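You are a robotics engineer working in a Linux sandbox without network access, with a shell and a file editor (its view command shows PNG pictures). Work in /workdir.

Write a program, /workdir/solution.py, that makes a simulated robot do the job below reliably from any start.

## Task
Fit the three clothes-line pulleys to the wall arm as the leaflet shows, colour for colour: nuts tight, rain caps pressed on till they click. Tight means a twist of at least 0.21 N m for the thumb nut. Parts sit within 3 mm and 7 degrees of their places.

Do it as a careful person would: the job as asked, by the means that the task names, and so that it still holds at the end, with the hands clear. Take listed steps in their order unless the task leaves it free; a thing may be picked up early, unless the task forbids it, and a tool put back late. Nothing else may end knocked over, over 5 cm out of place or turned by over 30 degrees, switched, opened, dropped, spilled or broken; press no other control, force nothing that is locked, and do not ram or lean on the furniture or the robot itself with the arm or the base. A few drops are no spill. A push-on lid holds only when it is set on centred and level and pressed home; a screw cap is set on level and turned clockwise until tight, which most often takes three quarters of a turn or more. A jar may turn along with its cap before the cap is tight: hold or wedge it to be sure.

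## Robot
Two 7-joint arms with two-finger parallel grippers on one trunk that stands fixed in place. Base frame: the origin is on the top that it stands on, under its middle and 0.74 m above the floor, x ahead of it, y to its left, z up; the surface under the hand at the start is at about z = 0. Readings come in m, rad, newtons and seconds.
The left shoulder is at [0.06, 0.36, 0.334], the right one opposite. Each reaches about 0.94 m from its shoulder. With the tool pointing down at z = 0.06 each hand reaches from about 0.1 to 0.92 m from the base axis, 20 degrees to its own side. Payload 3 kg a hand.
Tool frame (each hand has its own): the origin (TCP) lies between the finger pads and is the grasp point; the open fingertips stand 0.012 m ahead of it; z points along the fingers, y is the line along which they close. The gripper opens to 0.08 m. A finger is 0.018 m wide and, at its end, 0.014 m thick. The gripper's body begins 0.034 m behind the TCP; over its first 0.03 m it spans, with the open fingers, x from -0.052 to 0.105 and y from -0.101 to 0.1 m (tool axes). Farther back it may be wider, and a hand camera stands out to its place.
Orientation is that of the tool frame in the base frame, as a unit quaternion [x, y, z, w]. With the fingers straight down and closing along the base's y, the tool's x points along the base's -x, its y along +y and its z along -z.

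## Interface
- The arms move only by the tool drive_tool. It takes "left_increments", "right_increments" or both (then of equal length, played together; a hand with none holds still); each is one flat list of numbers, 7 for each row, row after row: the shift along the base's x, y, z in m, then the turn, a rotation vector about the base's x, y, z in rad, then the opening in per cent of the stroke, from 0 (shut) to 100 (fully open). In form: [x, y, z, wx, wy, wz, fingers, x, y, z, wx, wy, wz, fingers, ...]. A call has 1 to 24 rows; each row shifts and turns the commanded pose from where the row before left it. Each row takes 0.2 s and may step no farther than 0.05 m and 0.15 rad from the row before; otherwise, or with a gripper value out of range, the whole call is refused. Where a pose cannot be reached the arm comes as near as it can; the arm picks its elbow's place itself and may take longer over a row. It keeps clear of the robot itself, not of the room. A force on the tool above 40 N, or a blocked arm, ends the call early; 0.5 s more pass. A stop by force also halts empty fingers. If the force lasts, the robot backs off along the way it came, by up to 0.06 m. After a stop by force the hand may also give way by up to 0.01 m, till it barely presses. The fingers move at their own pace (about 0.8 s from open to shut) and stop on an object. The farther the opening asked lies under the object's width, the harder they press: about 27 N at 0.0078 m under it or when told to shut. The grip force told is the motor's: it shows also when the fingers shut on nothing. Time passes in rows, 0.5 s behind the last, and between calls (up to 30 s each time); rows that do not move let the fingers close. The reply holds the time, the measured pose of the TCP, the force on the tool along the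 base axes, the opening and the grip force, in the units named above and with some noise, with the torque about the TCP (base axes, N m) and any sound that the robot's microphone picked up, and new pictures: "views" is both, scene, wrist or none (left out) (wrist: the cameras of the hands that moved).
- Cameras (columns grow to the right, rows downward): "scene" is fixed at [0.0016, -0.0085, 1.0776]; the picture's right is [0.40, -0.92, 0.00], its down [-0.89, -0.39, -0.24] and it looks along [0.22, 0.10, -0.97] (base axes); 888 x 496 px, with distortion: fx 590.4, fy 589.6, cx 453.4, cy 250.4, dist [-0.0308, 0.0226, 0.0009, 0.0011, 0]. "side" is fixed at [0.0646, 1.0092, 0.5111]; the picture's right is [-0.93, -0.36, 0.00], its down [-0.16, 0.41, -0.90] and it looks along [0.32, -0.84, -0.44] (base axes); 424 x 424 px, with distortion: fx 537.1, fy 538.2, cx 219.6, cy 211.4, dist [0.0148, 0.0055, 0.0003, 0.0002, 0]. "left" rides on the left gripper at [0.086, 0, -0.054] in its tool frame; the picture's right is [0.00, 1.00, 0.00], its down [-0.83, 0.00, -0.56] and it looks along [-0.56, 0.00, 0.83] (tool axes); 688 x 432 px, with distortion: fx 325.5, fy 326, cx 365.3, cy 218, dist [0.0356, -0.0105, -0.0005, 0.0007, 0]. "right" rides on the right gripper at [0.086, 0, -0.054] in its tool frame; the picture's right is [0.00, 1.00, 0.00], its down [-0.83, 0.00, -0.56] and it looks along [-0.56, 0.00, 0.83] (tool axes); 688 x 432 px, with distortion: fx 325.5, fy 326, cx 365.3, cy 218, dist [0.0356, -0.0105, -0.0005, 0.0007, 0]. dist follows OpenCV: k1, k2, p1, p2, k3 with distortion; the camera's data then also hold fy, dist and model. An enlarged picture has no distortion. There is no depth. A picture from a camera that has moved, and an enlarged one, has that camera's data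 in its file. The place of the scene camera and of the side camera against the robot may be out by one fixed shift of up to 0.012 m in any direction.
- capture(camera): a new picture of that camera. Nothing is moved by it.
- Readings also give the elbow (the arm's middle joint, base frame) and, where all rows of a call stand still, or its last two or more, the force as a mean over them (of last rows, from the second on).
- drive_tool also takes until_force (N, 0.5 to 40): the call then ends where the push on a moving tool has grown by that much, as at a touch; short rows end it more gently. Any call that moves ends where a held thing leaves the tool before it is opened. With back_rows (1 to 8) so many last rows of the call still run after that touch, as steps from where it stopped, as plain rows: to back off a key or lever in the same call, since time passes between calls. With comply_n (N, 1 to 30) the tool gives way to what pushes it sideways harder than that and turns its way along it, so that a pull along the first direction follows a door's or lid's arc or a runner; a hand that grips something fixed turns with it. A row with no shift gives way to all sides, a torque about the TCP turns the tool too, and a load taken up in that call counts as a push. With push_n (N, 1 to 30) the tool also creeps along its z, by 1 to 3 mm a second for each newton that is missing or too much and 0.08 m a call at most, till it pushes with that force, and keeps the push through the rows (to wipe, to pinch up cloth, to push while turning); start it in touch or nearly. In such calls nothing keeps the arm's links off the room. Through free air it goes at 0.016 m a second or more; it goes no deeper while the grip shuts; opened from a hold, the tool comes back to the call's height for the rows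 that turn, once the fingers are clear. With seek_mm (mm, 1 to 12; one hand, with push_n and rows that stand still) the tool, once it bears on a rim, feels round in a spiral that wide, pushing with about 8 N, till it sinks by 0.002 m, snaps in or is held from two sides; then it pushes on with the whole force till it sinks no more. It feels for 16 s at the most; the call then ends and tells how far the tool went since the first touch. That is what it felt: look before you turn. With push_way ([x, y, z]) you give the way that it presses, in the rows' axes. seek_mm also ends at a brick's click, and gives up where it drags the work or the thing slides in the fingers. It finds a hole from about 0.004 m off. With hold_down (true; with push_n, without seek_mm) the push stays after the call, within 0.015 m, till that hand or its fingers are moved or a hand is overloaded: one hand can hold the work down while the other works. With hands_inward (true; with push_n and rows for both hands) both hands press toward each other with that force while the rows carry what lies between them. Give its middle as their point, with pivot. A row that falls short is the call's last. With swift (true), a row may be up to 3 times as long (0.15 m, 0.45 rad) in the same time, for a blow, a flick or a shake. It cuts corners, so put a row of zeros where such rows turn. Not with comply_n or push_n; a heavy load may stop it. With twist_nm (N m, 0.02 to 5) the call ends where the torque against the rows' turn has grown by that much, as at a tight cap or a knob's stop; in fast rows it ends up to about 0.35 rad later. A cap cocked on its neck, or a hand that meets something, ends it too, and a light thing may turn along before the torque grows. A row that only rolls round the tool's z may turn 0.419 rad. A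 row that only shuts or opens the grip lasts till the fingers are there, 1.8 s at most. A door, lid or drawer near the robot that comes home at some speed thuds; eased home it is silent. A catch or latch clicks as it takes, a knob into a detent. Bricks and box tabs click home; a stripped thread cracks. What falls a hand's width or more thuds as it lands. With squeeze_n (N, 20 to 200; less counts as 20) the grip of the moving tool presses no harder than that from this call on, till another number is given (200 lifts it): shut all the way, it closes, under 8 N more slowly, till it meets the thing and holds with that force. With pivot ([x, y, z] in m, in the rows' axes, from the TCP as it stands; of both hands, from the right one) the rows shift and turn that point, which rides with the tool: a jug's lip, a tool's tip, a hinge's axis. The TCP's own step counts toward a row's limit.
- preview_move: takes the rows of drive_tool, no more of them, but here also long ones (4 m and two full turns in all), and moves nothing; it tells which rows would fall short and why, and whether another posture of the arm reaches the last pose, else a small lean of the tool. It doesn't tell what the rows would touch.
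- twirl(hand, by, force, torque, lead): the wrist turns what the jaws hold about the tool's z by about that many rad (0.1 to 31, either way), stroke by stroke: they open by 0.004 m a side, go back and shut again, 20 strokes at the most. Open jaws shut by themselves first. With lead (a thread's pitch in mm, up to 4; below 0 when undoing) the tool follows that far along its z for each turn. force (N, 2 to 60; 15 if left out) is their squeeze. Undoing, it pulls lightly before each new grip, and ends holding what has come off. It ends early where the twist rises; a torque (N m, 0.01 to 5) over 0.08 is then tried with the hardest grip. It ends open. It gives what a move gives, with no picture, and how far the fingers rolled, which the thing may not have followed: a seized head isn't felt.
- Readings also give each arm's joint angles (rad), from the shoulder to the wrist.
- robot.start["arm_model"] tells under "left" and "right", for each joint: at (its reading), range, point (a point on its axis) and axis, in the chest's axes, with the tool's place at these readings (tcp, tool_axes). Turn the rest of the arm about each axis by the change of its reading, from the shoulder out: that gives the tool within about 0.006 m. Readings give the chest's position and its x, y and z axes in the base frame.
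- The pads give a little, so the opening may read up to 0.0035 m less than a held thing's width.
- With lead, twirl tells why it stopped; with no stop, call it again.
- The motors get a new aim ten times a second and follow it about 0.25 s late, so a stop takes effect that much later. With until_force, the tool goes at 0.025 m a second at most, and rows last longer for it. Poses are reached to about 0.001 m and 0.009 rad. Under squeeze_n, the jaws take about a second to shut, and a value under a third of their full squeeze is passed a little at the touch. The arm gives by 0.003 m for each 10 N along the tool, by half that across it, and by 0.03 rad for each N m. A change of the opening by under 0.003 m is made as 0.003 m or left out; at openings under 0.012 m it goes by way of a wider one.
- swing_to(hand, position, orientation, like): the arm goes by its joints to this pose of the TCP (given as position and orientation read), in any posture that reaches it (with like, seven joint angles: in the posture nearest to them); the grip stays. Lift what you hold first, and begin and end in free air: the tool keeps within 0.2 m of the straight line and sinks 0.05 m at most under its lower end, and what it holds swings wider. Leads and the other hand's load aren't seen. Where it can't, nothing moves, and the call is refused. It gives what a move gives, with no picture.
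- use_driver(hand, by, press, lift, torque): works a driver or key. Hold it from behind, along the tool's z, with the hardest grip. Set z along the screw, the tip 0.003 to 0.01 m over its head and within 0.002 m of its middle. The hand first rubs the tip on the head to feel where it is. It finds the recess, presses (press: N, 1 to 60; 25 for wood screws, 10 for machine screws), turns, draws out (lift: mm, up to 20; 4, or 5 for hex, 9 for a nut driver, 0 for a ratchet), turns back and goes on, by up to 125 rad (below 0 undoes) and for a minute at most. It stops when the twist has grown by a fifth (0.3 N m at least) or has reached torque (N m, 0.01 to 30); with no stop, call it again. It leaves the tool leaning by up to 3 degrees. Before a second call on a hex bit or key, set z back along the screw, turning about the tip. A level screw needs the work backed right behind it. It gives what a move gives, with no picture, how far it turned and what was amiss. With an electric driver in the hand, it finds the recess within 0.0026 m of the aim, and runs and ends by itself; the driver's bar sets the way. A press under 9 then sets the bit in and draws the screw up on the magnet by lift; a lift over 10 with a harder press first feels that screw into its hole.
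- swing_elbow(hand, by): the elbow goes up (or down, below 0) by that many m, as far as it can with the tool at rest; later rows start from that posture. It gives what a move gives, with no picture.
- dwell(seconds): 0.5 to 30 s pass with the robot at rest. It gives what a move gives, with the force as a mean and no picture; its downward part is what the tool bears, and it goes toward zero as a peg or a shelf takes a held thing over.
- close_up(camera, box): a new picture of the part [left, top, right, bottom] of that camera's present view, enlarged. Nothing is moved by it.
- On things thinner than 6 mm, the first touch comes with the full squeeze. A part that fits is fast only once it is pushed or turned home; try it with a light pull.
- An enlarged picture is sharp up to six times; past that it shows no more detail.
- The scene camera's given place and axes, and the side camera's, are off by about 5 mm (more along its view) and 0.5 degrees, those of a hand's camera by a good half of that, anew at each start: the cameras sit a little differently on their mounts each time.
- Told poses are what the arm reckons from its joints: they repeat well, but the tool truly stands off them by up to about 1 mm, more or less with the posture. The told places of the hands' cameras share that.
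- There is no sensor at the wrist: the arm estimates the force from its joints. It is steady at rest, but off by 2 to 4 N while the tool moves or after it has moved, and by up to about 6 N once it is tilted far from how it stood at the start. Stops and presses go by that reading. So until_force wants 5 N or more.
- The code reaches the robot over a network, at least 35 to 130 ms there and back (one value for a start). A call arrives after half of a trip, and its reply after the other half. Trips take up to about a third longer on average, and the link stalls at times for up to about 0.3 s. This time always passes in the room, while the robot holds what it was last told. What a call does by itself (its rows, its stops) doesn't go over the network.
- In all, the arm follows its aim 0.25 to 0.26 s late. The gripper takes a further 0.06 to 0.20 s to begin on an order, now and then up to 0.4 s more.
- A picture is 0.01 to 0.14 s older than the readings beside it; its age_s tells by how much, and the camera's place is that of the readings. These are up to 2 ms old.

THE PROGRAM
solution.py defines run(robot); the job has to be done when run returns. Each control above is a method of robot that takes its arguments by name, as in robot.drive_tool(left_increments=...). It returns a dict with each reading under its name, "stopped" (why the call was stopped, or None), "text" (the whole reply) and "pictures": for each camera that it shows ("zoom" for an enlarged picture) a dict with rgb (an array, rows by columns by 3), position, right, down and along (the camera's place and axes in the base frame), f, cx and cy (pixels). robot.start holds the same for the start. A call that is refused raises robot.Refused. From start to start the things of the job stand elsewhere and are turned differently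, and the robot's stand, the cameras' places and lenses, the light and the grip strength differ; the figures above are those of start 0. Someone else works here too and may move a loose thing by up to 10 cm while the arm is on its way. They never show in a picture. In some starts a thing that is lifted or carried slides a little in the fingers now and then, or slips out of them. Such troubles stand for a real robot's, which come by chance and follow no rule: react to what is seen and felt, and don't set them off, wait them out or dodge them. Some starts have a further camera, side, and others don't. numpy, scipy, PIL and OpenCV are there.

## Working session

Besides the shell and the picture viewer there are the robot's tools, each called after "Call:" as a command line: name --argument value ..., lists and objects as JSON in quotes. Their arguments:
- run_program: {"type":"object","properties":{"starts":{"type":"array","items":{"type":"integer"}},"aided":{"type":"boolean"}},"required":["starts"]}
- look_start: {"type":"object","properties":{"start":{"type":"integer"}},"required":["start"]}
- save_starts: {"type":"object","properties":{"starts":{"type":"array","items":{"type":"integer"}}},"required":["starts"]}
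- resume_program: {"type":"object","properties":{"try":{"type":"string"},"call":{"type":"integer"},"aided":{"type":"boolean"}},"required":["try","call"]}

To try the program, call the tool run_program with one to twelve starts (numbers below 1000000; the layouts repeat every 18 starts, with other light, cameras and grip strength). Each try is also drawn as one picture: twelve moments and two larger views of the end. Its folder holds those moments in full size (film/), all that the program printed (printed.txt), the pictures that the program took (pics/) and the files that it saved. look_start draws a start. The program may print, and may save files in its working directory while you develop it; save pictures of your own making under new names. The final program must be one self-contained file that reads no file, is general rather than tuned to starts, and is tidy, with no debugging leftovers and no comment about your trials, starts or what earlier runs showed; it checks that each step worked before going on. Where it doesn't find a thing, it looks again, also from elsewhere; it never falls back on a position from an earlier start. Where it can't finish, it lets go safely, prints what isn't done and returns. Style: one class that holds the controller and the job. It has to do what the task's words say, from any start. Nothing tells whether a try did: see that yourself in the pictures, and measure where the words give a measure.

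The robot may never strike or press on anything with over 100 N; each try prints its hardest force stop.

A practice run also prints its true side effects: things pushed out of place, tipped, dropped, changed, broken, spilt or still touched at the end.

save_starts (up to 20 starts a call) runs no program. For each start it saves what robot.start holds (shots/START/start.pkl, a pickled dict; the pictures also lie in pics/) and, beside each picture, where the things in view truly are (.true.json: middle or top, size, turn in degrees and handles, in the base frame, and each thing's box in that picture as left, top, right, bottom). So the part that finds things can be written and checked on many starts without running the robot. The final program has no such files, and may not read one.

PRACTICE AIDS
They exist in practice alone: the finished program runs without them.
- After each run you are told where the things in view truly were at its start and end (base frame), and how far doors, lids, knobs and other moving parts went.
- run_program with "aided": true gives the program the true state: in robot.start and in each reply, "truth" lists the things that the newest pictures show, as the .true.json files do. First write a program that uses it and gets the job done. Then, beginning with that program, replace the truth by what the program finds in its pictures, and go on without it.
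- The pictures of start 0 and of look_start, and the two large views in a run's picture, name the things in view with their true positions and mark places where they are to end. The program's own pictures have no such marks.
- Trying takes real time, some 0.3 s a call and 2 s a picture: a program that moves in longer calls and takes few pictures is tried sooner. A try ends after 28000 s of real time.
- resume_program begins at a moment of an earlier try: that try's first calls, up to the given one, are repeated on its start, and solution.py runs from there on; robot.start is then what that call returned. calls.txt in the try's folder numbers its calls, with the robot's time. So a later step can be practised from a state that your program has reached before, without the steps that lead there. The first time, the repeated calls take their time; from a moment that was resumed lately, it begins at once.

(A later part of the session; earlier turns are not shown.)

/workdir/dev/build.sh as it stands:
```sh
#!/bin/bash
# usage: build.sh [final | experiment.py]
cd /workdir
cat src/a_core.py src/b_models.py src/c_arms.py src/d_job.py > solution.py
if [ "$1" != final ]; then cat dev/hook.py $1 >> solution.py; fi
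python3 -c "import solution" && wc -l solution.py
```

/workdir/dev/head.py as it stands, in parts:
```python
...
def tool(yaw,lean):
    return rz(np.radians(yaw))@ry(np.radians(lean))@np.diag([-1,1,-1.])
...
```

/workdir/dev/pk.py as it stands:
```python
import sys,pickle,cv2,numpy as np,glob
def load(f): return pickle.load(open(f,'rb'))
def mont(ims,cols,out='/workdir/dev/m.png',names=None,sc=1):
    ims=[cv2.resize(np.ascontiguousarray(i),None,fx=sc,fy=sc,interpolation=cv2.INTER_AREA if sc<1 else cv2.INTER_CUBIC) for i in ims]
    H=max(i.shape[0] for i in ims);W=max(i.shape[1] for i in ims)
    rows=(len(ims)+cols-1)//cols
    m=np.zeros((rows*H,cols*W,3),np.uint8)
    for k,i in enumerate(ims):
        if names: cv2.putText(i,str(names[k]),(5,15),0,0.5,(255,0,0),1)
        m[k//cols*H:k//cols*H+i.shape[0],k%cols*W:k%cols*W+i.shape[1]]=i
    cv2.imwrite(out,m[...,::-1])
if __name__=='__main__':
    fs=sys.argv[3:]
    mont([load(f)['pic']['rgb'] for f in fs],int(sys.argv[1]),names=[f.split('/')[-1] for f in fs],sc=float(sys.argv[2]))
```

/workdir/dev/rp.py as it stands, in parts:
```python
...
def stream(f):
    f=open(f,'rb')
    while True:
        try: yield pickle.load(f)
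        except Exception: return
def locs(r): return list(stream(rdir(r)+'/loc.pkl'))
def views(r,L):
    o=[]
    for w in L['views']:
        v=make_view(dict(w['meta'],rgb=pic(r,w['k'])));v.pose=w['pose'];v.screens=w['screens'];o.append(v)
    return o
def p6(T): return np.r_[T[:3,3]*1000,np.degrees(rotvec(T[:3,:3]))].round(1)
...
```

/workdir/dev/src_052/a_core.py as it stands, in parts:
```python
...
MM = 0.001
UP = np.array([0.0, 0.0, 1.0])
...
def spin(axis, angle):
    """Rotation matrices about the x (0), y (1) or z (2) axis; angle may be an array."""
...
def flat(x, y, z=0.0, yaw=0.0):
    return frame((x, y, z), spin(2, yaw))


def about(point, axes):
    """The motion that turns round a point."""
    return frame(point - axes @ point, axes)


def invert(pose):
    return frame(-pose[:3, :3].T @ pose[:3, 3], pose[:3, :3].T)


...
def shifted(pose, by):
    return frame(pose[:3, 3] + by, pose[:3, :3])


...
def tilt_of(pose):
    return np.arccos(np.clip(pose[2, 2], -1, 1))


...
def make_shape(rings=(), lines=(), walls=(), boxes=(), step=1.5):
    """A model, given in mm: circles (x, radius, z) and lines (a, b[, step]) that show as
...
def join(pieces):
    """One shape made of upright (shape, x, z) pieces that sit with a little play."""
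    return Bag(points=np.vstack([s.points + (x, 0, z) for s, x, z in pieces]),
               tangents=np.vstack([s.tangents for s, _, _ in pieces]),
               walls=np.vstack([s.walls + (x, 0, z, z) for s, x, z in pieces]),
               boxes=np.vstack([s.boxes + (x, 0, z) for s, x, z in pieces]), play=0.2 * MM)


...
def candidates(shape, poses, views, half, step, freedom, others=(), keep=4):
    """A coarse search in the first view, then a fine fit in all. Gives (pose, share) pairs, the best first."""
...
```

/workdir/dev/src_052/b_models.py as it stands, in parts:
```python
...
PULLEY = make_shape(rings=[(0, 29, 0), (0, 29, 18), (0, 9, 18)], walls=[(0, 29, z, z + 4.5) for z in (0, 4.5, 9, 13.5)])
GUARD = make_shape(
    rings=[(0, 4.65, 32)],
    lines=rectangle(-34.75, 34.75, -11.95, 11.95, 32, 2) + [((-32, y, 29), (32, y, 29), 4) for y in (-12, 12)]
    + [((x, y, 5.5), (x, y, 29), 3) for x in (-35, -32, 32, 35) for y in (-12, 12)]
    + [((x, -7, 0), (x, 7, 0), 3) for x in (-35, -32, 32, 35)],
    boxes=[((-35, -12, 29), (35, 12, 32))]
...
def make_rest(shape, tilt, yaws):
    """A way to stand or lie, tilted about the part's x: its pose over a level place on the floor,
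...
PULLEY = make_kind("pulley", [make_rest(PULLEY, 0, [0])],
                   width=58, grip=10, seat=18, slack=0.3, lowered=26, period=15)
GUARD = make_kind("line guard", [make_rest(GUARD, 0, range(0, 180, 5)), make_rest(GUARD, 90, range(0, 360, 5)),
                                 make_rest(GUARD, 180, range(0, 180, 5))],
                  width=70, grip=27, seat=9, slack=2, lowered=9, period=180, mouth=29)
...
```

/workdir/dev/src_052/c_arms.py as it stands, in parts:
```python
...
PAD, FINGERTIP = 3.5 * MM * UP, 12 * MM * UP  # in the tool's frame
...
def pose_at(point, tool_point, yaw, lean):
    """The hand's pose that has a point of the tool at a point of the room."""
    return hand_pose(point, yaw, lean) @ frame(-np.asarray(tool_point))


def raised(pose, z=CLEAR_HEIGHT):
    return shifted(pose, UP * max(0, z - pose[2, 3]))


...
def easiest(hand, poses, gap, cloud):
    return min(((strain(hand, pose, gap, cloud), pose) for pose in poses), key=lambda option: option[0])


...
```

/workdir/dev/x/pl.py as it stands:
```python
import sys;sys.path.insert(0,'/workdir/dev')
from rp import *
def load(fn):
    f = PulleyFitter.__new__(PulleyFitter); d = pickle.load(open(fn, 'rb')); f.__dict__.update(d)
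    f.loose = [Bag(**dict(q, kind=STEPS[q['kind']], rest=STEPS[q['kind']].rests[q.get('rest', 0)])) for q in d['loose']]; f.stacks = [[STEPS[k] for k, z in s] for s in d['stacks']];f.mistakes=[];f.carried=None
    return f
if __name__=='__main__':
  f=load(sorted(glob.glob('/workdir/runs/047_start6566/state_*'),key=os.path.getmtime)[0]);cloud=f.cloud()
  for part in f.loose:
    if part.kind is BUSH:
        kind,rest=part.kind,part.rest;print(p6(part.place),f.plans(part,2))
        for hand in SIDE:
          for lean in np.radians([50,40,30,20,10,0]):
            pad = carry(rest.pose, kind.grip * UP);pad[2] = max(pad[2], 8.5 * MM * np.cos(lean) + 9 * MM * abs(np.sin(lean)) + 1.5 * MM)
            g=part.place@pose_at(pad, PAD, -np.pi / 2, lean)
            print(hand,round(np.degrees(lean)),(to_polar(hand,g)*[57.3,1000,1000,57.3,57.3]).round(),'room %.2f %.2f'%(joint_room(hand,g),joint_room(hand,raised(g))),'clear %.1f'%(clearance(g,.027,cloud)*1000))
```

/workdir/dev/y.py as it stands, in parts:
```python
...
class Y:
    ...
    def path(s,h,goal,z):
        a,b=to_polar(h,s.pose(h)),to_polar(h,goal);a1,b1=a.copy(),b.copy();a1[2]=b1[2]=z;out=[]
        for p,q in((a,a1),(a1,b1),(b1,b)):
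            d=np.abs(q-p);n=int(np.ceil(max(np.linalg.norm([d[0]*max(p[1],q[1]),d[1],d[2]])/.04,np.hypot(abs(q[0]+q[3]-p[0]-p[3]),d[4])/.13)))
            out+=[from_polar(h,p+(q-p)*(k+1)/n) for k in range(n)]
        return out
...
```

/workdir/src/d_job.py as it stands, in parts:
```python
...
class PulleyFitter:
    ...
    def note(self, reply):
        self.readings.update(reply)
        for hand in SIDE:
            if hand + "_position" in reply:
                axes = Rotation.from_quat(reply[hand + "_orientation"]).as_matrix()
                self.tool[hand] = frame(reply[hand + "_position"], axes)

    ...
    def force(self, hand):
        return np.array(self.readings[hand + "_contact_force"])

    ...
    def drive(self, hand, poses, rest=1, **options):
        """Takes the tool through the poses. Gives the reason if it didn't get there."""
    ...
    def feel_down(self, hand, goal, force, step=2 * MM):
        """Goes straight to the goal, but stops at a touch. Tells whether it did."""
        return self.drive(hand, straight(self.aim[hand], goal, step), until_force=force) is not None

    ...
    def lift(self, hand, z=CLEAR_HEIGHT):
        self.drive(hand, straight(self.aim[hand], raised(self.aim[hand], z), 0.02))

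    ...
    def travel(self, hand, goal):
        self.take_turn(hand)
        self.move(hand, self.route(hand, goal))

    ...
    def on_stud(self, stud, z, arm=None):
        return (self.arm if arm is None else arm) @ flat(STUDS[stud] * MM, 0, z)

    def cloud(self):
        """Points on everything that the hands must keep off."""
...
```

```bash
cd /workdir; ls runs/052_start30005/*.pkl runs/052_start30010/state* runs/052_start30006/state* | tr '\n' ' '; cat > dev/x/exp.py <<'E'
STATE='/workdir/runs/052_start30005/state_105.pkl'
def prepare(f,h,stud,foot):
    f.note(f.robot.start); f.aim=dict(f.tool); f.working=h
    kind=PULLEY;top=f.on_stud(stud,.036)[:3,3];cloud=f.cloud();cloud=cloud[np.linalg.norm(cloud[:,:2]-top[:2],axis=1)>.03]
    home=easiest(h,[pose_at(top,FINGERTIP,y,0) for y in np.radians(np.arange(0,360,15))],.024,cloud)[1]
    f.opening[h]=.024;f.travel(h,raised(home));f.feel_down(h,shifted(home,(foot-.018+.001)*UP),15,step=4*MM)
    return home,top
def say(f,h,t): print(t,(f.tool[h][:3,3]*1000).round(1),f.force(h),f.readings[h+'_wrist_torque'],'t%.0f'%f.readings['time'])
def experiment(f):
    h='right';home,top=prepare(f,h,0,.0297)
    for i in range(8):
        s=f.drive(h,[],rest=24,push_n=30);say(f,h,'hold %s'%(s or '')[:40])
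    f.lift(h)
E
dev/build.sh dev/x/exp.py; grep -n "#10[3-8] \|#11[6-8] " runs/052_start30005/log.txt | cut -c1-120
```

```text
runs/052_start30005/loc.pkl runs/052_start30005/rec.pkl runs/052_start30005/state_104.pkl runs/052_start30005/state_30.pkl runs/052_start30005/state_45.pkl runs/052_start30005/state_48.pkl runs/052_start30005/state_62.pkl runs/052_start30005/state_65.pkl runs/052_start30005/state_80.pkl runs/052_start30005/state_90.pkl runs/052_start30006/state_109.pkl runs/052_start30006/state_123.pkl runs/052_start30006/state_30.pkl runs/052_start30006/state_45.pkl runs/052_start30006/state_48.pkl runs/052_start30006/state_63.pkl runs/052_start30006/state_66.pkl runs/052_start30006/state_80.pkl runs/052_start30006/state_83.pkl runs/052_start30006/state_97.pkl runs/052_start30010/state_129.pkl runs/052_start30010/state_144.pkl runs/052_start30010/state_31.pkl runs/052_start30010/state_47.pkl runs/052_start30010/state_50.pkl runs/052_start30010/state_65.pkl runs/052_start30010/state_68.pkl runs/052_start30010/state_82.pkl runs/052_start30010/state_85.pkl runs/052_start30010/state_99.pkl 1553 solution.py
207:   #103 t190 l n2 d[0. 0. 0.] w0.00 g84  -> [359.3 237.3  49. ] F [-0.8, 0.3, 3.0] Tz -0.08 gap 67.0 0.0  
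208:   #104 t192 l n5 d[ 0.   0.  65.9] w0.00 g84  -> [358.8 237.1 114.8] F [-1.4, 0.8, -0.5] Tz 0.06 gap 67.0 0.0  
211:   #105 t193 l n2 d[0. 0. 0.] w0.00 g100  -> [358.8 237.1 114.7] F [-1.5, 0.8, -0.6] Tz 0.07 gap 80.0 0.0  
212:   #106 close_up [200, 152, 538, 365] P38 
213:   #107 capture  P39 
218:   #108 t197 l n13 d[ 43.  309.7 215. ] w0.66 g100  -> [402.1 547.  329.8] F [-1.3, 0.7, -0.8] Tz -0.09 gap 80.0 0.1
228:   #116 t223 r n2 d[0. 0. 0.] w0.00 g100  -> [359.4 238.6 114.4] F [-0.7, -1.0, -1.2] Tz 0.07 gap 80.0 0.1  
229:   #117 close_up [135, 87, 569, 359] P40 
230:   #118 capture  P41 
```

```bash
cd /workdir; sed -i 's/state_105/state_104/' dev/x/exp.py; dev/build.sh dev/x/exp.py; python3 - <<'E'
import sys;sys.path.insert(0,'/workdir/dev')
from rp import *
for i,n,k,d in stream('/workdir/runs/052_start30005/rec.pkl'):
    if i in (116,118): print(i,n,[x for x in d if 'position' in x])
E
grep -v "^   #\|locate\|measure_held" runs/052_start30013/log.txt | awk '/fit_parts \(7\)/,0' | sed "s/('nut'[^)]*),\? \?//g; s/('cap'[^)]*),\? \?//g" | cut -c1-200
```

```text
1553 solution.py
116 drive_tool ['left_position', 'right_position', 'chest position']
118 capture []
> fit_parts (7) [921/46]
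> choose (line guard, (0, 1, 2)) [921/46]
< choose plan(right line guard None stud 0 polar [ 39. 416.  34.  50.  -0.])
> pick (plan(right line guard None stud 0 polar [ 39. 416.  34.  50.  -0.])) [922/46]
> put (right, 0) [934/46]
> line_up (right, 0) [934/46]
< line_up [ 285.4  246.    30.2   -1.4 -179.8    0.4]
> thread_on (right, line guard, [ 285.4  246.    30.2   -1.4 -179.8    0.4]) [947/47]
< thread_on True
> let_go (right) [966/47]
> make_fast (line guard, 0) [972/47]
> see_on_stud (right, line guard, 0) [972/47]
< see_on_stud [-0.6  0.5  8.7  0.6 -0.3 -0.7]
< make_fast True
> fit_parts (8) [975/47]
> choose (line guard, (1, 2)) [975/47]
< choose plan(right line guard None stud 1 polar [ 49. 346.  34.  39.  -0.])
> pick (plan(right line guard None stud 1 polar [ 49. 346.  34.  39.  -0.])) [977/48]
> withdraw () [984/48]
> let_go (right) [984/48]
> untwist (right) [986/48]
> fit_parts (8) [986/48]
> scan (right, 0.2859, -0.0975) [986/48]
  loose [('guard', '', 349, -97, 0, ''), ('guard', '', 187, -95, 0, ''), ]
> choose (line guard, (1, 2)) [1000/54]
< choose plan(right line guard None stud 1 polar [ 42. 391.  34.  46.  -0.])
> pick (plan(right line guard None stud 1 polar [ 42. 391.  34.  46.  -0.])) [1004/54]
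> put (right, 1) [1017/54]
> line_up (right, 1) [1017/54]
< line_up [ 285.9  146.1   30.9   -1.2 -179.9    0.3]
> thread_on (right, line guard, [ 285.9  146.1   30.9   -1.2 -179.9    0.3]) [1027/55]
< thread_on True
> let_go (right) [1072/55]
> make_fast (line guard, 1) [1079/55]
> see_on_stud (right, line guard, 1) [1079/55]
< see_on_stud [-0.5  1.1  8.9  0.5 -0.1 -0.1]
< make_fast True
> fit_parts (9) [1082/56]
> choose (line guard, (2)) [1082/56]
< choose plan(right line guard None stud 2 polar [ 65. 294.  34.  24.  20.])
> pick (plan(right line guard None stud 2 polar [ 65. 294.  34.  24.  20.])) [1084/56]
> put (right, 2) [1097/56]
> line_up (right, 2) [1097/56]
> withdraw () [1100/56]
> let_go (right) [1100/56]
> untwist (right) [1102/56]
> fit_parts (9) [1102/56]
> find_arm (right) [1102/56]
> make_fast (line guard, 2) [1116/60]
> see_on_stud (right, line guard, 2) [1116/60]
< make_fast False
> scan (left, 0.2840, 0.0459) [1121/61]
  loose [('guard', '', 191, -71, 90, '')]
> scan (right, 0.1865, -0.0954) [1146/70]
  loose []
> choose (line guard, (2)) [1169/76]
> search_for (line guard, (2)) [1169/76]
> scan (right, 0.3200, -0.1700) [1169/76]
  loose []
> choose (line guard, (2)) [1185/82]
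> scan (right, 0.3200, -0.3300) [1185/82]
  loose []
> choose (line guard, (2)) [1201/89]
> scan (right, 0.3200, 0.0000) [1201/89]
  loose []
> choose (line guard, (2)) [1222/95]
> scan (left, 0.3200, 0.3300) [1222/95]
  loose []
> choose (line guard, (2)) [1245/102]
> scan (left, 0.3200, 0.1200) [1245/102]
  loose []
> choose (line guard, (2)) [1265/109]
> scan (left, 0.3200, 0.5200) [1265/109]
  loose []
> choose (line guard, (2)) [1287/115]
> make_room (line guard) [1287/115]
> withdraw () [1287/115]
> let_go (left) [1287/115]
> untwist (left) [1292/115]
```

Call:
resume_program --try "052_start30005" --call 116

```text
start 30005: the program ran to its end; ended at 273 s after 11 calls; force stops 0; side effects: none; picture: runs/053_start30005/film.png
truly, at the start (base frame, m): wall arm middle [0.347, 0.163, 0.034], turned -99.0 degrees; axle bush middle [0.181, 0.423, 0.016], turned -88.0 degrees; green pulley middle [0.361, 0.518, 0.013], turned -88.0 degrees; line guard middle [0.194, -0.107, 0.02], turned 0.0 degrees; axle bush middle [0.273, 0.427, 0.016], turned -88.0 degrees; red pulley middle [0.177, 0.51, 0.013], turned -88.0 degrees; line guard middle [0.293, -0.107, 0.02], turned 0.0 degrees; axle bush middle [0.365, 0.431, 0.016], turned -88.0 degrees; blue pulley middle [0.269, 0.514, 0.013], turned -88.0 degrees; line guard middle [0.392, -0.107, 0.02], turned 0.0 degrees; thumb nut middle [0.201, -0.167, 0.011], turned -90.0 degrees; rain cap middle [0.202, -0.221, 0.013], turned -90.0 degrees; thumb nut middle [0.293, -0.167, 0.011], turned -90.0 degrees; rain cap middle [0.294, -0.221, 0.013], turned -90.0 degrees; thumb nut middle [0.385, -0.167, 0.011], turned -90.0 degrees; rain cap middle [0.386, -0.221, 0.013], turned -90.0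 degrees
truly, at the end (base frame, m): wall arm middle [0.347, 0.164, 0.034], turned -99.0 degrees; axle bush middle [0.327, 0.04, 0.026], turned -141.0 degrees; green pulley middle [0.359, 0.239, 0.036], turned -135.0 degrees; line guard middle [0.194, -0.107, 0.02], turned 0.0 degrees; axle bush middle [0.344, 0.139, 0.026], turned -141.0 degrees; red pulley middle [0.177, 0.51, 0.013], turned -88.0 degrees; line guard middle [0.293, -0.107, 0.02], turned 0.0 degrees; axle bush middle [0.359, 0.238, 0.026], turned 165.0 degrees; blue pulley middle [0.269, 0.514, 0.013], turned -88.0 degrees; line guard middle [0.392, -0.107, 0.02], turned 0.0 degrees; thumb nut middle [0.201, -0.167, 0.011], turned -90.0 degrees; rain cap middle [0.202, -0.221, 0.013], turned -90.0 degrees; thumb nut middle [0.293, -0.167, 0.011], turned -90.0 degrees; rain cap middle [0.294, -0.221, 0.013], turned -90.0 degrees; thumb nut middle [0.385, -0.167, 0.011], turned -90.0 degrees; rain cap middle [0.386, -0.221, 0.013], turned -90.0 degrees
hold  [359.4 238.4  58.5] [-7.3 -8.  30.2] [-0.38, -0.28, 0.0] t233
hold  [359.5 238.5  58.3] [-7.5 -7.7 30. ] [-0.42, -0.29, 0.01] t238
hold  [359.5 238.6  58.1] [-7.3 -7.9 30.1] [-0.4, -0.27, 0.01] t244
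hold  [359.3 238.6  58.1] [-7.3 -8.  29.9] [-0.39, -0.27, 0.01] t249
hold  [359.3 238.7  57.9] [-7.1 -7.9 30.1] [-0.39, -0.25, 0.01] t255
hold  [359.4 238.8  57.6] [-7.  -7.7 30. ] [-0.41, -0.25, 0.02] t260
hold  [359.4 238.8  57.2] [-7.2 -7.9 29.8] [-0.38, -0.27, 0.01] t266
hold  [359.4 238.9  57. ] [-6.9 -7.6 29.6] [-0.4, -0.25, 0.02] t271
```

```bash
cd /workdir; python3 - <<'E'
s=open('dev/x/exp.py').read()
s=s[:s.index('def experiment')]
open('dev/x/base.py','w').write(s)
s+='''def experiment(f):
    h='right';home,top=prepare(f,h,0,.0297)
    f.drive(h,[],rest=3,push_n=28);say(f,h,'hold')
    a=f.aim[h]=f.tool[h]
    # 1: take the sideways force off
    for i in range(3):
        F=f.force(h);f.drive(h,[shifted(f.aim[h],np.r_[F[:2]*.15*MM,0])],rest=4,push_n=28);say(f,h,'side')
    # 2: circles
    for r in (1.5,3):
        a=f.aim[h];f.drive(h,[shifted(a,r*MM*np.array([np.cos(t),np.sin(t),0])) for t in np.arange(20)*np.pi/4]+[a],rest=2,push_n=28);say(f,h,'circle %.1f'%r)
    # 3: twists
    for w in (.25,.6):
        a=f.aim[h];f.drive(h,[about(top,spin(2,w*t))@a for t in [.25,.5,.75,1,.75,.5,.25,0,-.25,-.5,-.75,-1,-.75,-.5,-.25,0]],rest=2,push_n=28);say(f,h,'twist %.2f'%w)
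    f.lift(h)
'''
open('dev/x/exp.py','w').write(s)
E
dev/build.sh dev/x/exp.py
```

```text
1562 solution.py
```

Call:
resume_program --try "052_start30005" --call 116

```text
start 30005: the program ran to its end; ended at 254 s after 11 calls; force stops 0; side effects: none; picture: runs/054_start30005/film.png
truly, at the start (base frame, m): wall arm middle [0.347, 0.163, 0.034], turned -99.0 degrees; axle bush middle [0.181, 0.423, 0.016], turned -88.0 degrees; green pulley middle [0.361, 0.518, 0.013], turned -88.0 degrees; line guard middle [0.194, -0.107, 0.02], turned 0.0 degrees; axle bush middle [0.273, 0.427, 0.016], turned -88.0 degrees; red pulley middle [0.177, 0.51, 0.013], turned -88.0 degrees; line guard middle [0.293, -0.107, 0.02], turned 0.0 degrees; axle bush middle [0.365, 0.431, 0.016], turned -88.0 degrees; blue pulley middle [0.269, 0.514, 0.013], turned -88.0 degrees; line guard middle [0.392, -0.107, 0.02], turned 0.0 degrees; thumb nut middle [0.201, -0.167, 0.011], turned -90.0 degrees; rain cap middle [0.202, -0.221, 0.013], turned -90.0 degrees; thumb nut middle [0.293, -0.167, 0.011], turned -90.0 degrees; rain cap middle [0.294, -0.221, 0.013], turned -90.0 degrees; thumb nut middle [0.385, -0.167, 0.011], turned -90.0 degrees; rain cap middle [0.386, -0.221, 0.013], turned -90.0 degrees
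truly, at the end (base frame, m): wall arm middle [0.347, 0.163, 0.034], turned -99.0 degrees; axle bush middle [0.327, 0.04, 0.026], turned -141.0 degrees; green pulley middle [0.358, 0.237, 0.027], turned -135.0 degrees; line guard middle [0.194, -0.107, 0.02], turned 0.0 degrees; axle bush middle [0.343, 0.138, 0.026], turned -141.0 degrees; red pulley middle [0.177, 0.51, 0.013], turned -88.0 degrees; line guard middle [0.293, -0.107, 0.02], turned 0.0 degrees; axle bush middle [0.358, 0.237, 0.026], turned 155.0 degrees; blue pulley middle [0.269, 0.514, 0.013], turned -88.0 degrees; line guard middle [0.392, -0.107, 0.02], turned 0.0 degrees; thumb nut middle [0.201, -0.167, 0.011], turned -90.0 degrees; rain cap middle [0.202, -0.221, 0.013], turned -90.0 degrees; thumb nut middle [0.293, -0.167, 0.011], turned -90.0 degrees; rain cap middle [0.294, -0.221, 0.013], turned -90.0 degrees; thumb nut middle [0.385, -0.167, 0.011], turned -90.0 degrees; rain cap middle [0.386, -0.221, 0.013], turned -90.0 degrees
hold [359.5 238.4  58.7] [-7.1 -6.6 26.7] [-0.45, -0.31, 0.02] t229
side [359.4 238.5  58.6] [-5.7 -6.  27.9] [-0.4, -0.32, 0.03] t230
side [359.3 238.3  58.2] [-1.2 -2.5 27.4] [-0.27, -0.34, 0.05] t232
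side [358.9 238.4  56.5] [ 0.1 -2.  26.6] [-0.22, -0.25, 0.06] t234
circle 1.5 [358.9 238.4  54.8] [ 0.  -4.8 27.4] [0.04, -0.37, 0.01] t239
circle 3.0 [358.8 238.5  54.4] [-1.1 -0.2 27.4] [-0.34, -0.3, -0.02] t244
twist 0.25 [358.4 237.9  47.7] [-2.6 -3.4 26.7] [-0.3, -0.33, -0.05] t248
twist 0.60 [358.1 238.1  47.6] [-2.8 -3.9 28.5] [-0.47, -0.04, -0.02] t253
```

```bash
cd /workdir; cp dev/x/base.py dev/x/exp.py; cat >> dev/x/exp.py <<'E'
def experiment(f):
    h='right';home,top=prepare(f,h,0,.0297)
    f.drive(h,[],rest=3,push_n=28);say(f,h,'hold')
    for w in (.25,.25,.25,.5,.5):
        a=f.aim[h];f.drive(h,[about(top,spin(2,w*t))@a for t in [.25,.5,.75,1,.75,.5,.25,0,-.25,-.5,-.75,-1,-.75,-.5,-.25,0]],rest=2,push_n=28);say(f,h,'twist %.2f'%w)
        if f.tool[h][2,3]<.0485: break
    f.lift(h)
E
dev/build.sh dev/x/exp.py; awk '/fit_parts \(9\) \[1102/,0' runs/052_start30013/log.txt | grep "close_up\|scan" | head -14 | cut -c1-80
```

```text
1555 solution.py
   #249 close_up [210, 193, 506, 379] P75 
> scan (left, 0.2840, 0.0459) [1121/61]
   #253 close_up [206, 57, 515, 252] P77 
   #254 close_up [206, 183, 516, 378] P78 
> scan (right, 0.1865, -0.0954) [1146/70]
   #257 close_up [207, 51, 517, 246] P79 
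   #258 close_up [209, 176, 517, 370] P80 
> scan (right, 0.3200, -0.1700) [1169/76]
   #260 close_up [207, 51, 517, 246] P81 
   #261 close_up [209, 177, 517, 370] P82 
> scan (right, 0.3200, -0.3300) [1185/82]
   #263 close_up [206, 51, 516, 246] P83 
   #264 close_up [208, 177, 516, 370] P84 
> scan (right, 0.3200, 0.0000) [1201/89]
```

Call:
resume_program --try "052_start30005" --call 116

```text
start 30005: the program ran to its end; ended at 239 s after 6 calls; force stops 0; side effects: none; picture: runs/055_start30005/film.png
truly, at the start (base frame, m): wall arm middle [0.347, 0.163, 0.034], turned -99.0 degrees; axle bush middle [0.181, 0.423, 0.016], turned -88.0 degrees; green pulley middle [0.361, 0.518, 0.013], turned -88.0 degrees; line guard middle [0.194, -0.107, 0.02], turned 0.0 degrees; axle bush middle [0.273, 0.427, 0.016], turned -88.0 degrees; red pulley middle [0.177, 0.51, 0.013], turned -88.0 degrees; line guard middle [0.293, -0.107, 0.02], turned 0.0 degrees; axle bush middle [0.365, 0.431, 0.016], turned -88.0 degrees; blue pulley middle [0.269, 0.514, 0.013], turned -88.0 degrees; line guard middle [0.392, -0.107, 0.02], turned 0.0 degrees; thumb nut middle [0.201, -0.167, 0.011], turned -90.0 degrees; rain cap middle [0.202, -0.221, 0.013], turned -90.0 degrees; thumb nut middle [0.293, -0.167, 0.011], turned -90.0 degrees; rain cap middle [0.294, -0.221, 0.013], turned -90.0 degrees; thumb nut middle [0.385, -0.167, 0.011], turned -90.0 degrees; rain cap middle [0.386, -0.221, 0.013], turned -90.0 degrees
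truly, at the end (base frame, m): wall arm middle [0.347, 0.163, 0.034], turned -99.0 degrees; axle bush middle [0.327, 0.04, 0.026], turned -141.0 degrees; green pulley middle [0.359, 0.238, 0.027], turned -135.0 degrees; line guard middle [0.194, -0.107, 0.02], turned 0.0 degrees; axle bush middle [0.343, 0.138, 0.026], turned -141.0 degrees; red pulley middle [0.177, 0.51, 0.013], turned -88.0 degrees; line guard middle [0.293, -0.107, 0.02], turned 0.0 degrees; axle bush middle [0.359, 0.238, 0.026], turned 170.0 degrees; blue pulley middle [0.269, 0.514, 0.013], turned -88.0 degrees; line guard middle [0.392, -0.107, 0.02], turned 0.0 degrees; thumb nut middle [0.201, -0.167, 0.011], turned -90.0 degrees; rain cap middle [0.202, -0.221, 0.013], turned -90.0 degrees; thumb nut middle [0.293, -0.167, 0.011], turned -90.0 degrees; rain cap middle [0.294, -0.221, 0.013], turned -90.0 degrees; thumb nut middle [0.385, -0.167, 0.011], turned -90.0 degrees; rain cap middle [0.386, -0.221, 0.013], turned -90.0 degrees
hold [359.4 238.3  58.8] [-5.6 -7.4 26.4] [-0.42, -0.31, 0.0] t229
twist 0.25 [359.  238.6  58.3] [ -5.8 -10.1  28.6] [-0.37, -0.09, -0.01] t233
twist 0.25 [358.7 238.5  47.4] [-5.1 -9.8 27.8] [-0.17, -0.24, -0.05] t237
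```

```bash
cd /workdir; python3 dev/rp.py 052_start30013 P77 P79 P81 P85; cat > dev/x/g1.py <<'E'
import sys;sys.path.insert(0,'/workdir/dev/x')
from pl import *
r='052_start30013'
f=load(sorted(glob.glob('/workdir/runs/'+r+'/state_*'),key=lambda s:int(s.split('_')[-1][:-4]))[-1])
for L in locs(r):
    if L['who']=='spot_parts' and L['views'][0]['k'] in (77,79,81,85):
        v=views(r,L)[0];middle,half=L['poses'],L['half'];print('P',L['views'][0]['k'],middle)
        for rest in GUARD.rests:
            poses=[flat(*middle,2*MM,yaw)@rest.pose for yaw in rest.yaws]
            for pose,share in candidates(rest.shape,poses,[v],(*half,0),1.5*MM,rest.freedom,keep=10)[:3]:
                if share>.25: print('  ',round(np.degrees(tilt_of(rest.pose))),p6(pose@invert(rest.pose)),'%.2f'%share)
E
python3 dev/x/g1.py
```

```text
P 77 [0.21 0.05]
   0 [285.1 146.3   6.4  -0.    0.   89.2] 0.78
   0 [191.4 -73.3  -3.8  -0.    0.  172.9] 0.35
   0 [285.  139.6   7.4   0.   -0.   89.2] 0.31
   90 [191.1 -71.3   2.2   0.    0.1 172.9] 0.69
   90 [289.3 163.    2.   -1.6  -1.6  89.2] 0.29
   90 [191.3 -62.1   1.9   0.    2.4 178.6] 0.27
   180 [286.4 147.3   3.2  -1.9  -1.9  89.2] 0.45
   180 [192.3 -69.6   0.9   0.1   1.7 175.7] 0.28
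P 79 [ 0.11 -0.1 ]
   0 [32.2 21.4  3.7  0.  -0.  89.7] 0.36
   180 [20.9 27.9  1.3 -0.5 -0.5 90.4] 0.27
P 81 [ 0.24 -0.17]
   0 [193.3 -73.9  -2.9  -0.    0.  173.1] 0.31
   90 [192.5 -68.8   2.    0.    1.1 176.8] 0.43
   90 [259.9 -69.3   1.9  -0.   -0.9 174.9] 0.25
P 85 [0.24 0.  ]
   0 [285.3 148.    3.6  -0.   -0.   89.1] 0.86
   0 [193.9 -72.2   0.    0.    0.  172.8] 0.37
   0 [285.1 138.5   3.7   0.    0.   89. ] 0.25
   90 [163.2 -93.    1.2   0.6  -0.7 -96.8] 0.37
   180 [204.5 -69.3   0.9  -2.5  -0.   -1.4] 0.36
   180 [193.5 -79.    0.7  -0.   -1.  172.9] 0.29
   180 [194.1 -69.    1.    0.6  -0.   -1.6] 0.28
```

View /workdir/dev/m.png

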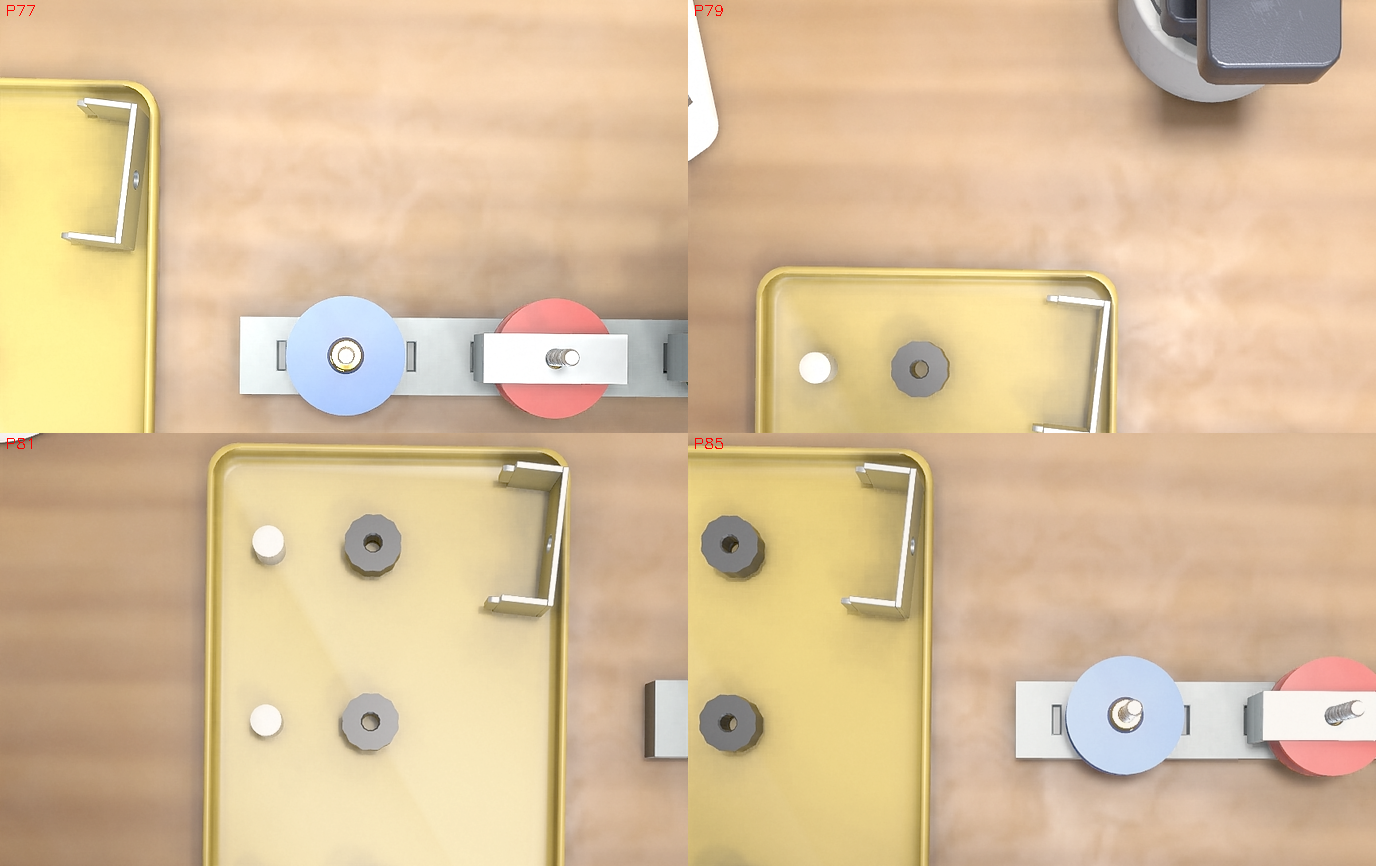

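```bash
cd /workdir; cat > dev/x/g2.py <<'E'
import sys;sys.path.insert(0,'/workdir/dev/x')
from pl import *
from multiprocessing import Pool
B=[((-35, -12, 29), (35, 12, 32))] + [((x - 1.5, -w, z), (x + 1.5, w, 32)) for x in (-33.5, 33.5) for w, z in ((12, 5.5), (7, 0))]
TOP=make_shape(lines=[((-35,12,32),(35,12,32),3),((-32,12,29),(32,12,29),3)]+[((x,12,5.5),(x,12,29),2) for x in (-35,-32,32,35)]+[((x,7,0),(x,7,5),2) for x in (-35,-32,32,35)],boxes=B)
R={'old':GUARD.rests[1],'top':make_rest(TOP,90,range(0,360,5))}
def job(a):
    r,i=a;L=[L for L in locs(r) if L['i']==i][0];v=views(r,L)[0];middle,half=L['poses'],L['half'];o='%s P%d'%(r[-5:],L['views'][0]['k'])
    for n,rest in R.items():
        poses=[flat(*middle,2*MM,yaw)@rest.pose for yaw in rest.yaws]
        c=candidates(rest.shape,poses,[v],(*half,0),1.5*MM,rest.freedom,keep=10)[:2]
        o+=' | '+n+' '+' '.join('%s %.2f'%(p6(p@invert(rest.pose))[[0,1,2,5]].round().astype(int),s) for p,s in c)
    return o
J=[(r,L['i']) for r in ('052_start30013','049_start20000','051_start20000') for L in locs(r) if L['who']=='spot_parts' and (L['views'][0]['k']>(60 if r[:3]!='051' else 0))]
with Pool(8) as p: print(*p.map(job,J),sep='\n')
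E
nproc; time python3 dev/x/g2.py
```

```text
2
30013 P66 | old [203 -48   2  -1] 0.03 [282 -67   2 175] 0.03 | top [ 162 -142    3  -92] 0.34 [ 157 -201    1  -92] 0.29
30013 P67 | old [288 -50   2  -2] 0.03 [311 -51   2  -2] 0.03 | top [407 -95   2  89] 0.42 [416 -95   1  89] 0.30
30013 P77 | old [191 -71   2 173] 0.69 [289 163   2  89] 0.29 | top [191 -71   2 173] 0.86 [199 -72   1 173] 0.35
30013 P78 | old [282 142   2 -91] 0.19 [389 -68   1 179] 0.18 | top [390 -64   2 178] 0.32 [272 -20   1 -91] 0.18
30013 P79 | old [190 -68   4 173] 0.24 [196 -66   2 173] 0.23 | top [192 -71   3 173] 0.98 [35 28  3 89] 0.36
30013 P80 | old [192 -72   2 171] 0.35 [ 259  -66    2 -177] 0.12 | top [192 -70   2 173] 0.97 [ 155 -201    1  -91] 0.38
30013 P81 | old [192 -69   2 177] 0.43 [260 -69   2 175] 0.25 | top [193 -70   2 173] 0.97 [ 162 -203    3  -91] 0.34
30013 P82 | old [ 389 -234    2   -1] 0.20 [393 -71   3 179] 0.18 | top [393 -74   1 179] 0.29 [ 389 -235    2   -1] 0.21
30013 P83 | old [ 296 -254    2  174] 0.10 [ 289 -253    3  175] 0.10 | top [ 162 -210    3  -91] 0.42 [ 175 -464    2 -179] 0.32
30013 P84 | old [ 389 -240    2   -1] 0.12 [ 475 -440    2  -41] 0.07 | top [ 369 -463    3  180] 0.29 [ 389 -241    2   -1] 0.19
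30013 P85 | old [163 -93   1 -97] 0.37 [194 -63   2 178] 0.22 | top [192 -70   2 173] 0.80 [202 -72   2 173] 0.37
30013 P86 | old [417 -91   3  88] 0.17 [382 -67   0 178] 0.03 | top [383 -64   2 178] 0.17 [417 -91   2  88] 0.15
30013 P87 | old [296 312   0  89] 0.45 [186 394   1   1] 0.22 | top [300 312  -2  89] 0.51 [186 390   2   1] 0.25
30013 P88 | old [299 312   0  90] 0.42 [315 312   2 -91] 0.21 | top [300 312  -2  89] 0.58 [417 422   2  90] 0.32
30013 P89 | old [286 252   2  89] 0.21 [294 110   2  89] 0.21 | top [278 250   2 -91] 0.23 [276 108   2 -91] 0.23
30013 P90 | old [297 106   1  85] 0.28 [285 142   1  89] 0.15 | top [474 230   2 -80] 0.26 [297 -18   0  89] 0.25
30013 P91 | old [ 268  384    3 -179] 0.03 [205 578   1   1] 0.02 | top [165 535   4 -90] 0.38 [166 430   3 -89] 0.27
30013 P92 | old [ 387  383    1 -179] 0.04 [ 378  383    1 -179] 0.02 | top [ 392  564    2 -179] 0.27 [420 427   1  91] 0.25
20000 P61 | old [ 414  -98    3 -176] 0.61 [365 -42   2   5] 0.05 | top [ 411  -98    2 -176] 0.83 [ 425  -52    2 -175] 0.15
20000 P62 | old [ 432 -100    2 -176] 0.30 [ 418  -98    1 -176] 0.28 | top [ 414  -98    1 -177] 0.76 [ 434  -96    1 -176] 0.42
20000 P68 | old [ 242 -236    1    5] 0.07 [ 310 -229    0    5] 0.07 | top [ 201 -108    4  -85] 0.31 [ 224  -74    2 -175] 0.21
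20000 P69 | old [ 410  -98    3 -176] 0.57 [ 419  -56    3 -174] 0.11 | top [ 410  -98    2 -176] 0.61 [ 440 -218    2    5] 0.25
20000 P70 | old [ 204 -217    3  -85] 0.22 [ 238 -242    2    5] 0.18 | top [ 188 -469    2 -180] 0.32 [ 188 -450    1    0] 0.30
20000 P71 | old [ 418 -226    2    5] 0.03 [ 334 -250    3 -175] 0.03 | top [ 428 -456    2  -90] 0.42 [ 439 -225    2    6] 0.21
20000 P72 | old [ 228  -68    0 -175] 0.15 [305 -45   3   5] 0.08 | top [ 225  -66    2 -175] 0.23 [196 -95   2 -85] 0.23
20000 P73 | old [ 411  -99    3 -176] 0.50 [ 415  -52    2 -175] 0.09 | top [ 411  -98    2 -176] 0.95 [ 411  -89    2 -176] 0.59
20000 P74 | old [328 309   0  90] 0.30 [309 308   2  92] 0.23 | top [328 309   0 -88] 0.49 [347 310   1 -92] 0.38
20000 P75 | old [328 309   0 -88] 0.56 [ 327  335    2 -178] 0.24 | top [328 309  -1 -88] 0.49 [348 310  -1  92] 0.49
20000 P76 | old [320 259   3  92] 0.04 [320 249   3  92] 0.02 | top [334 104   3 -88] 0.30 [334  79   3 -88] 0.26
20000 P77 | old [334 104   0 -89] 0.25 [339 262   1 -88] 0.24 | top [353 104   4  91] 0.27 [333 103   3 -89] 0.23
20000 P78 | old [238 406   2  -3] 0.14 [245 565   1 177] 0.13 | top [222 541   2 -90] 0.29 [238 406   2  -4] 0.21
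20000 P79 | old [443 575   2  -3] 0.02 [379 578   2  -3] 0.01 | top [445 395   2  -3] 0.32 [478 529   1  87] 0.27
20000 P2 | old [ 410  -96    4 -176] 0.83 [432  20   4  30] 0.25 | top [ 410  -97    2 -176] 0.76 [ 410  -88    2 -176] 0.52
20000 P3 | old [454 -70   2  95] 0.32 [ 428   25    4 -150] 0.26 | top [433  17   4  30] 0.43 [529  57   2 -89] 0.25
20000 P10 | old [256 179   1 120] 0.59 [245 172   0 -60] 0.16 | top [256 178   0 120] 0.58 [248 174   1 120] 0.16
20000 P11 | old [256 178   0 120] 0.69 [307 310   2  91] 0.26 | top [256 178   0 120] 0.72 [341 147   2 -89] 0.34
20000 P13 | old [390 461   3   0] 0.86 [254 385   2 177] 0.05 | top [390 461   2   0] 0.91 [225 539   3 -93] 0.34
20000 P14 | old [390 461   4   0] 0.69 [448 391   2  -3] 0.19 | top [390 461   2   0] 0.52 [390 471   2   0] 0.40
20000 P16 | old [372 379   2 177] 0.03 [346 380   2 177] 0.03 | top [ 328  325    2 -179] 0.47 [390 473   6   0] 0.44
20000 P17 | old [448 391   2  -3] 0.23 [452 554   2 177] 0.14 | top [390 473   8   0] 0.44 [390 482   7 180] 0.38
real	2m17.376s
user	4m23.117s
sys	0m0.935s
```

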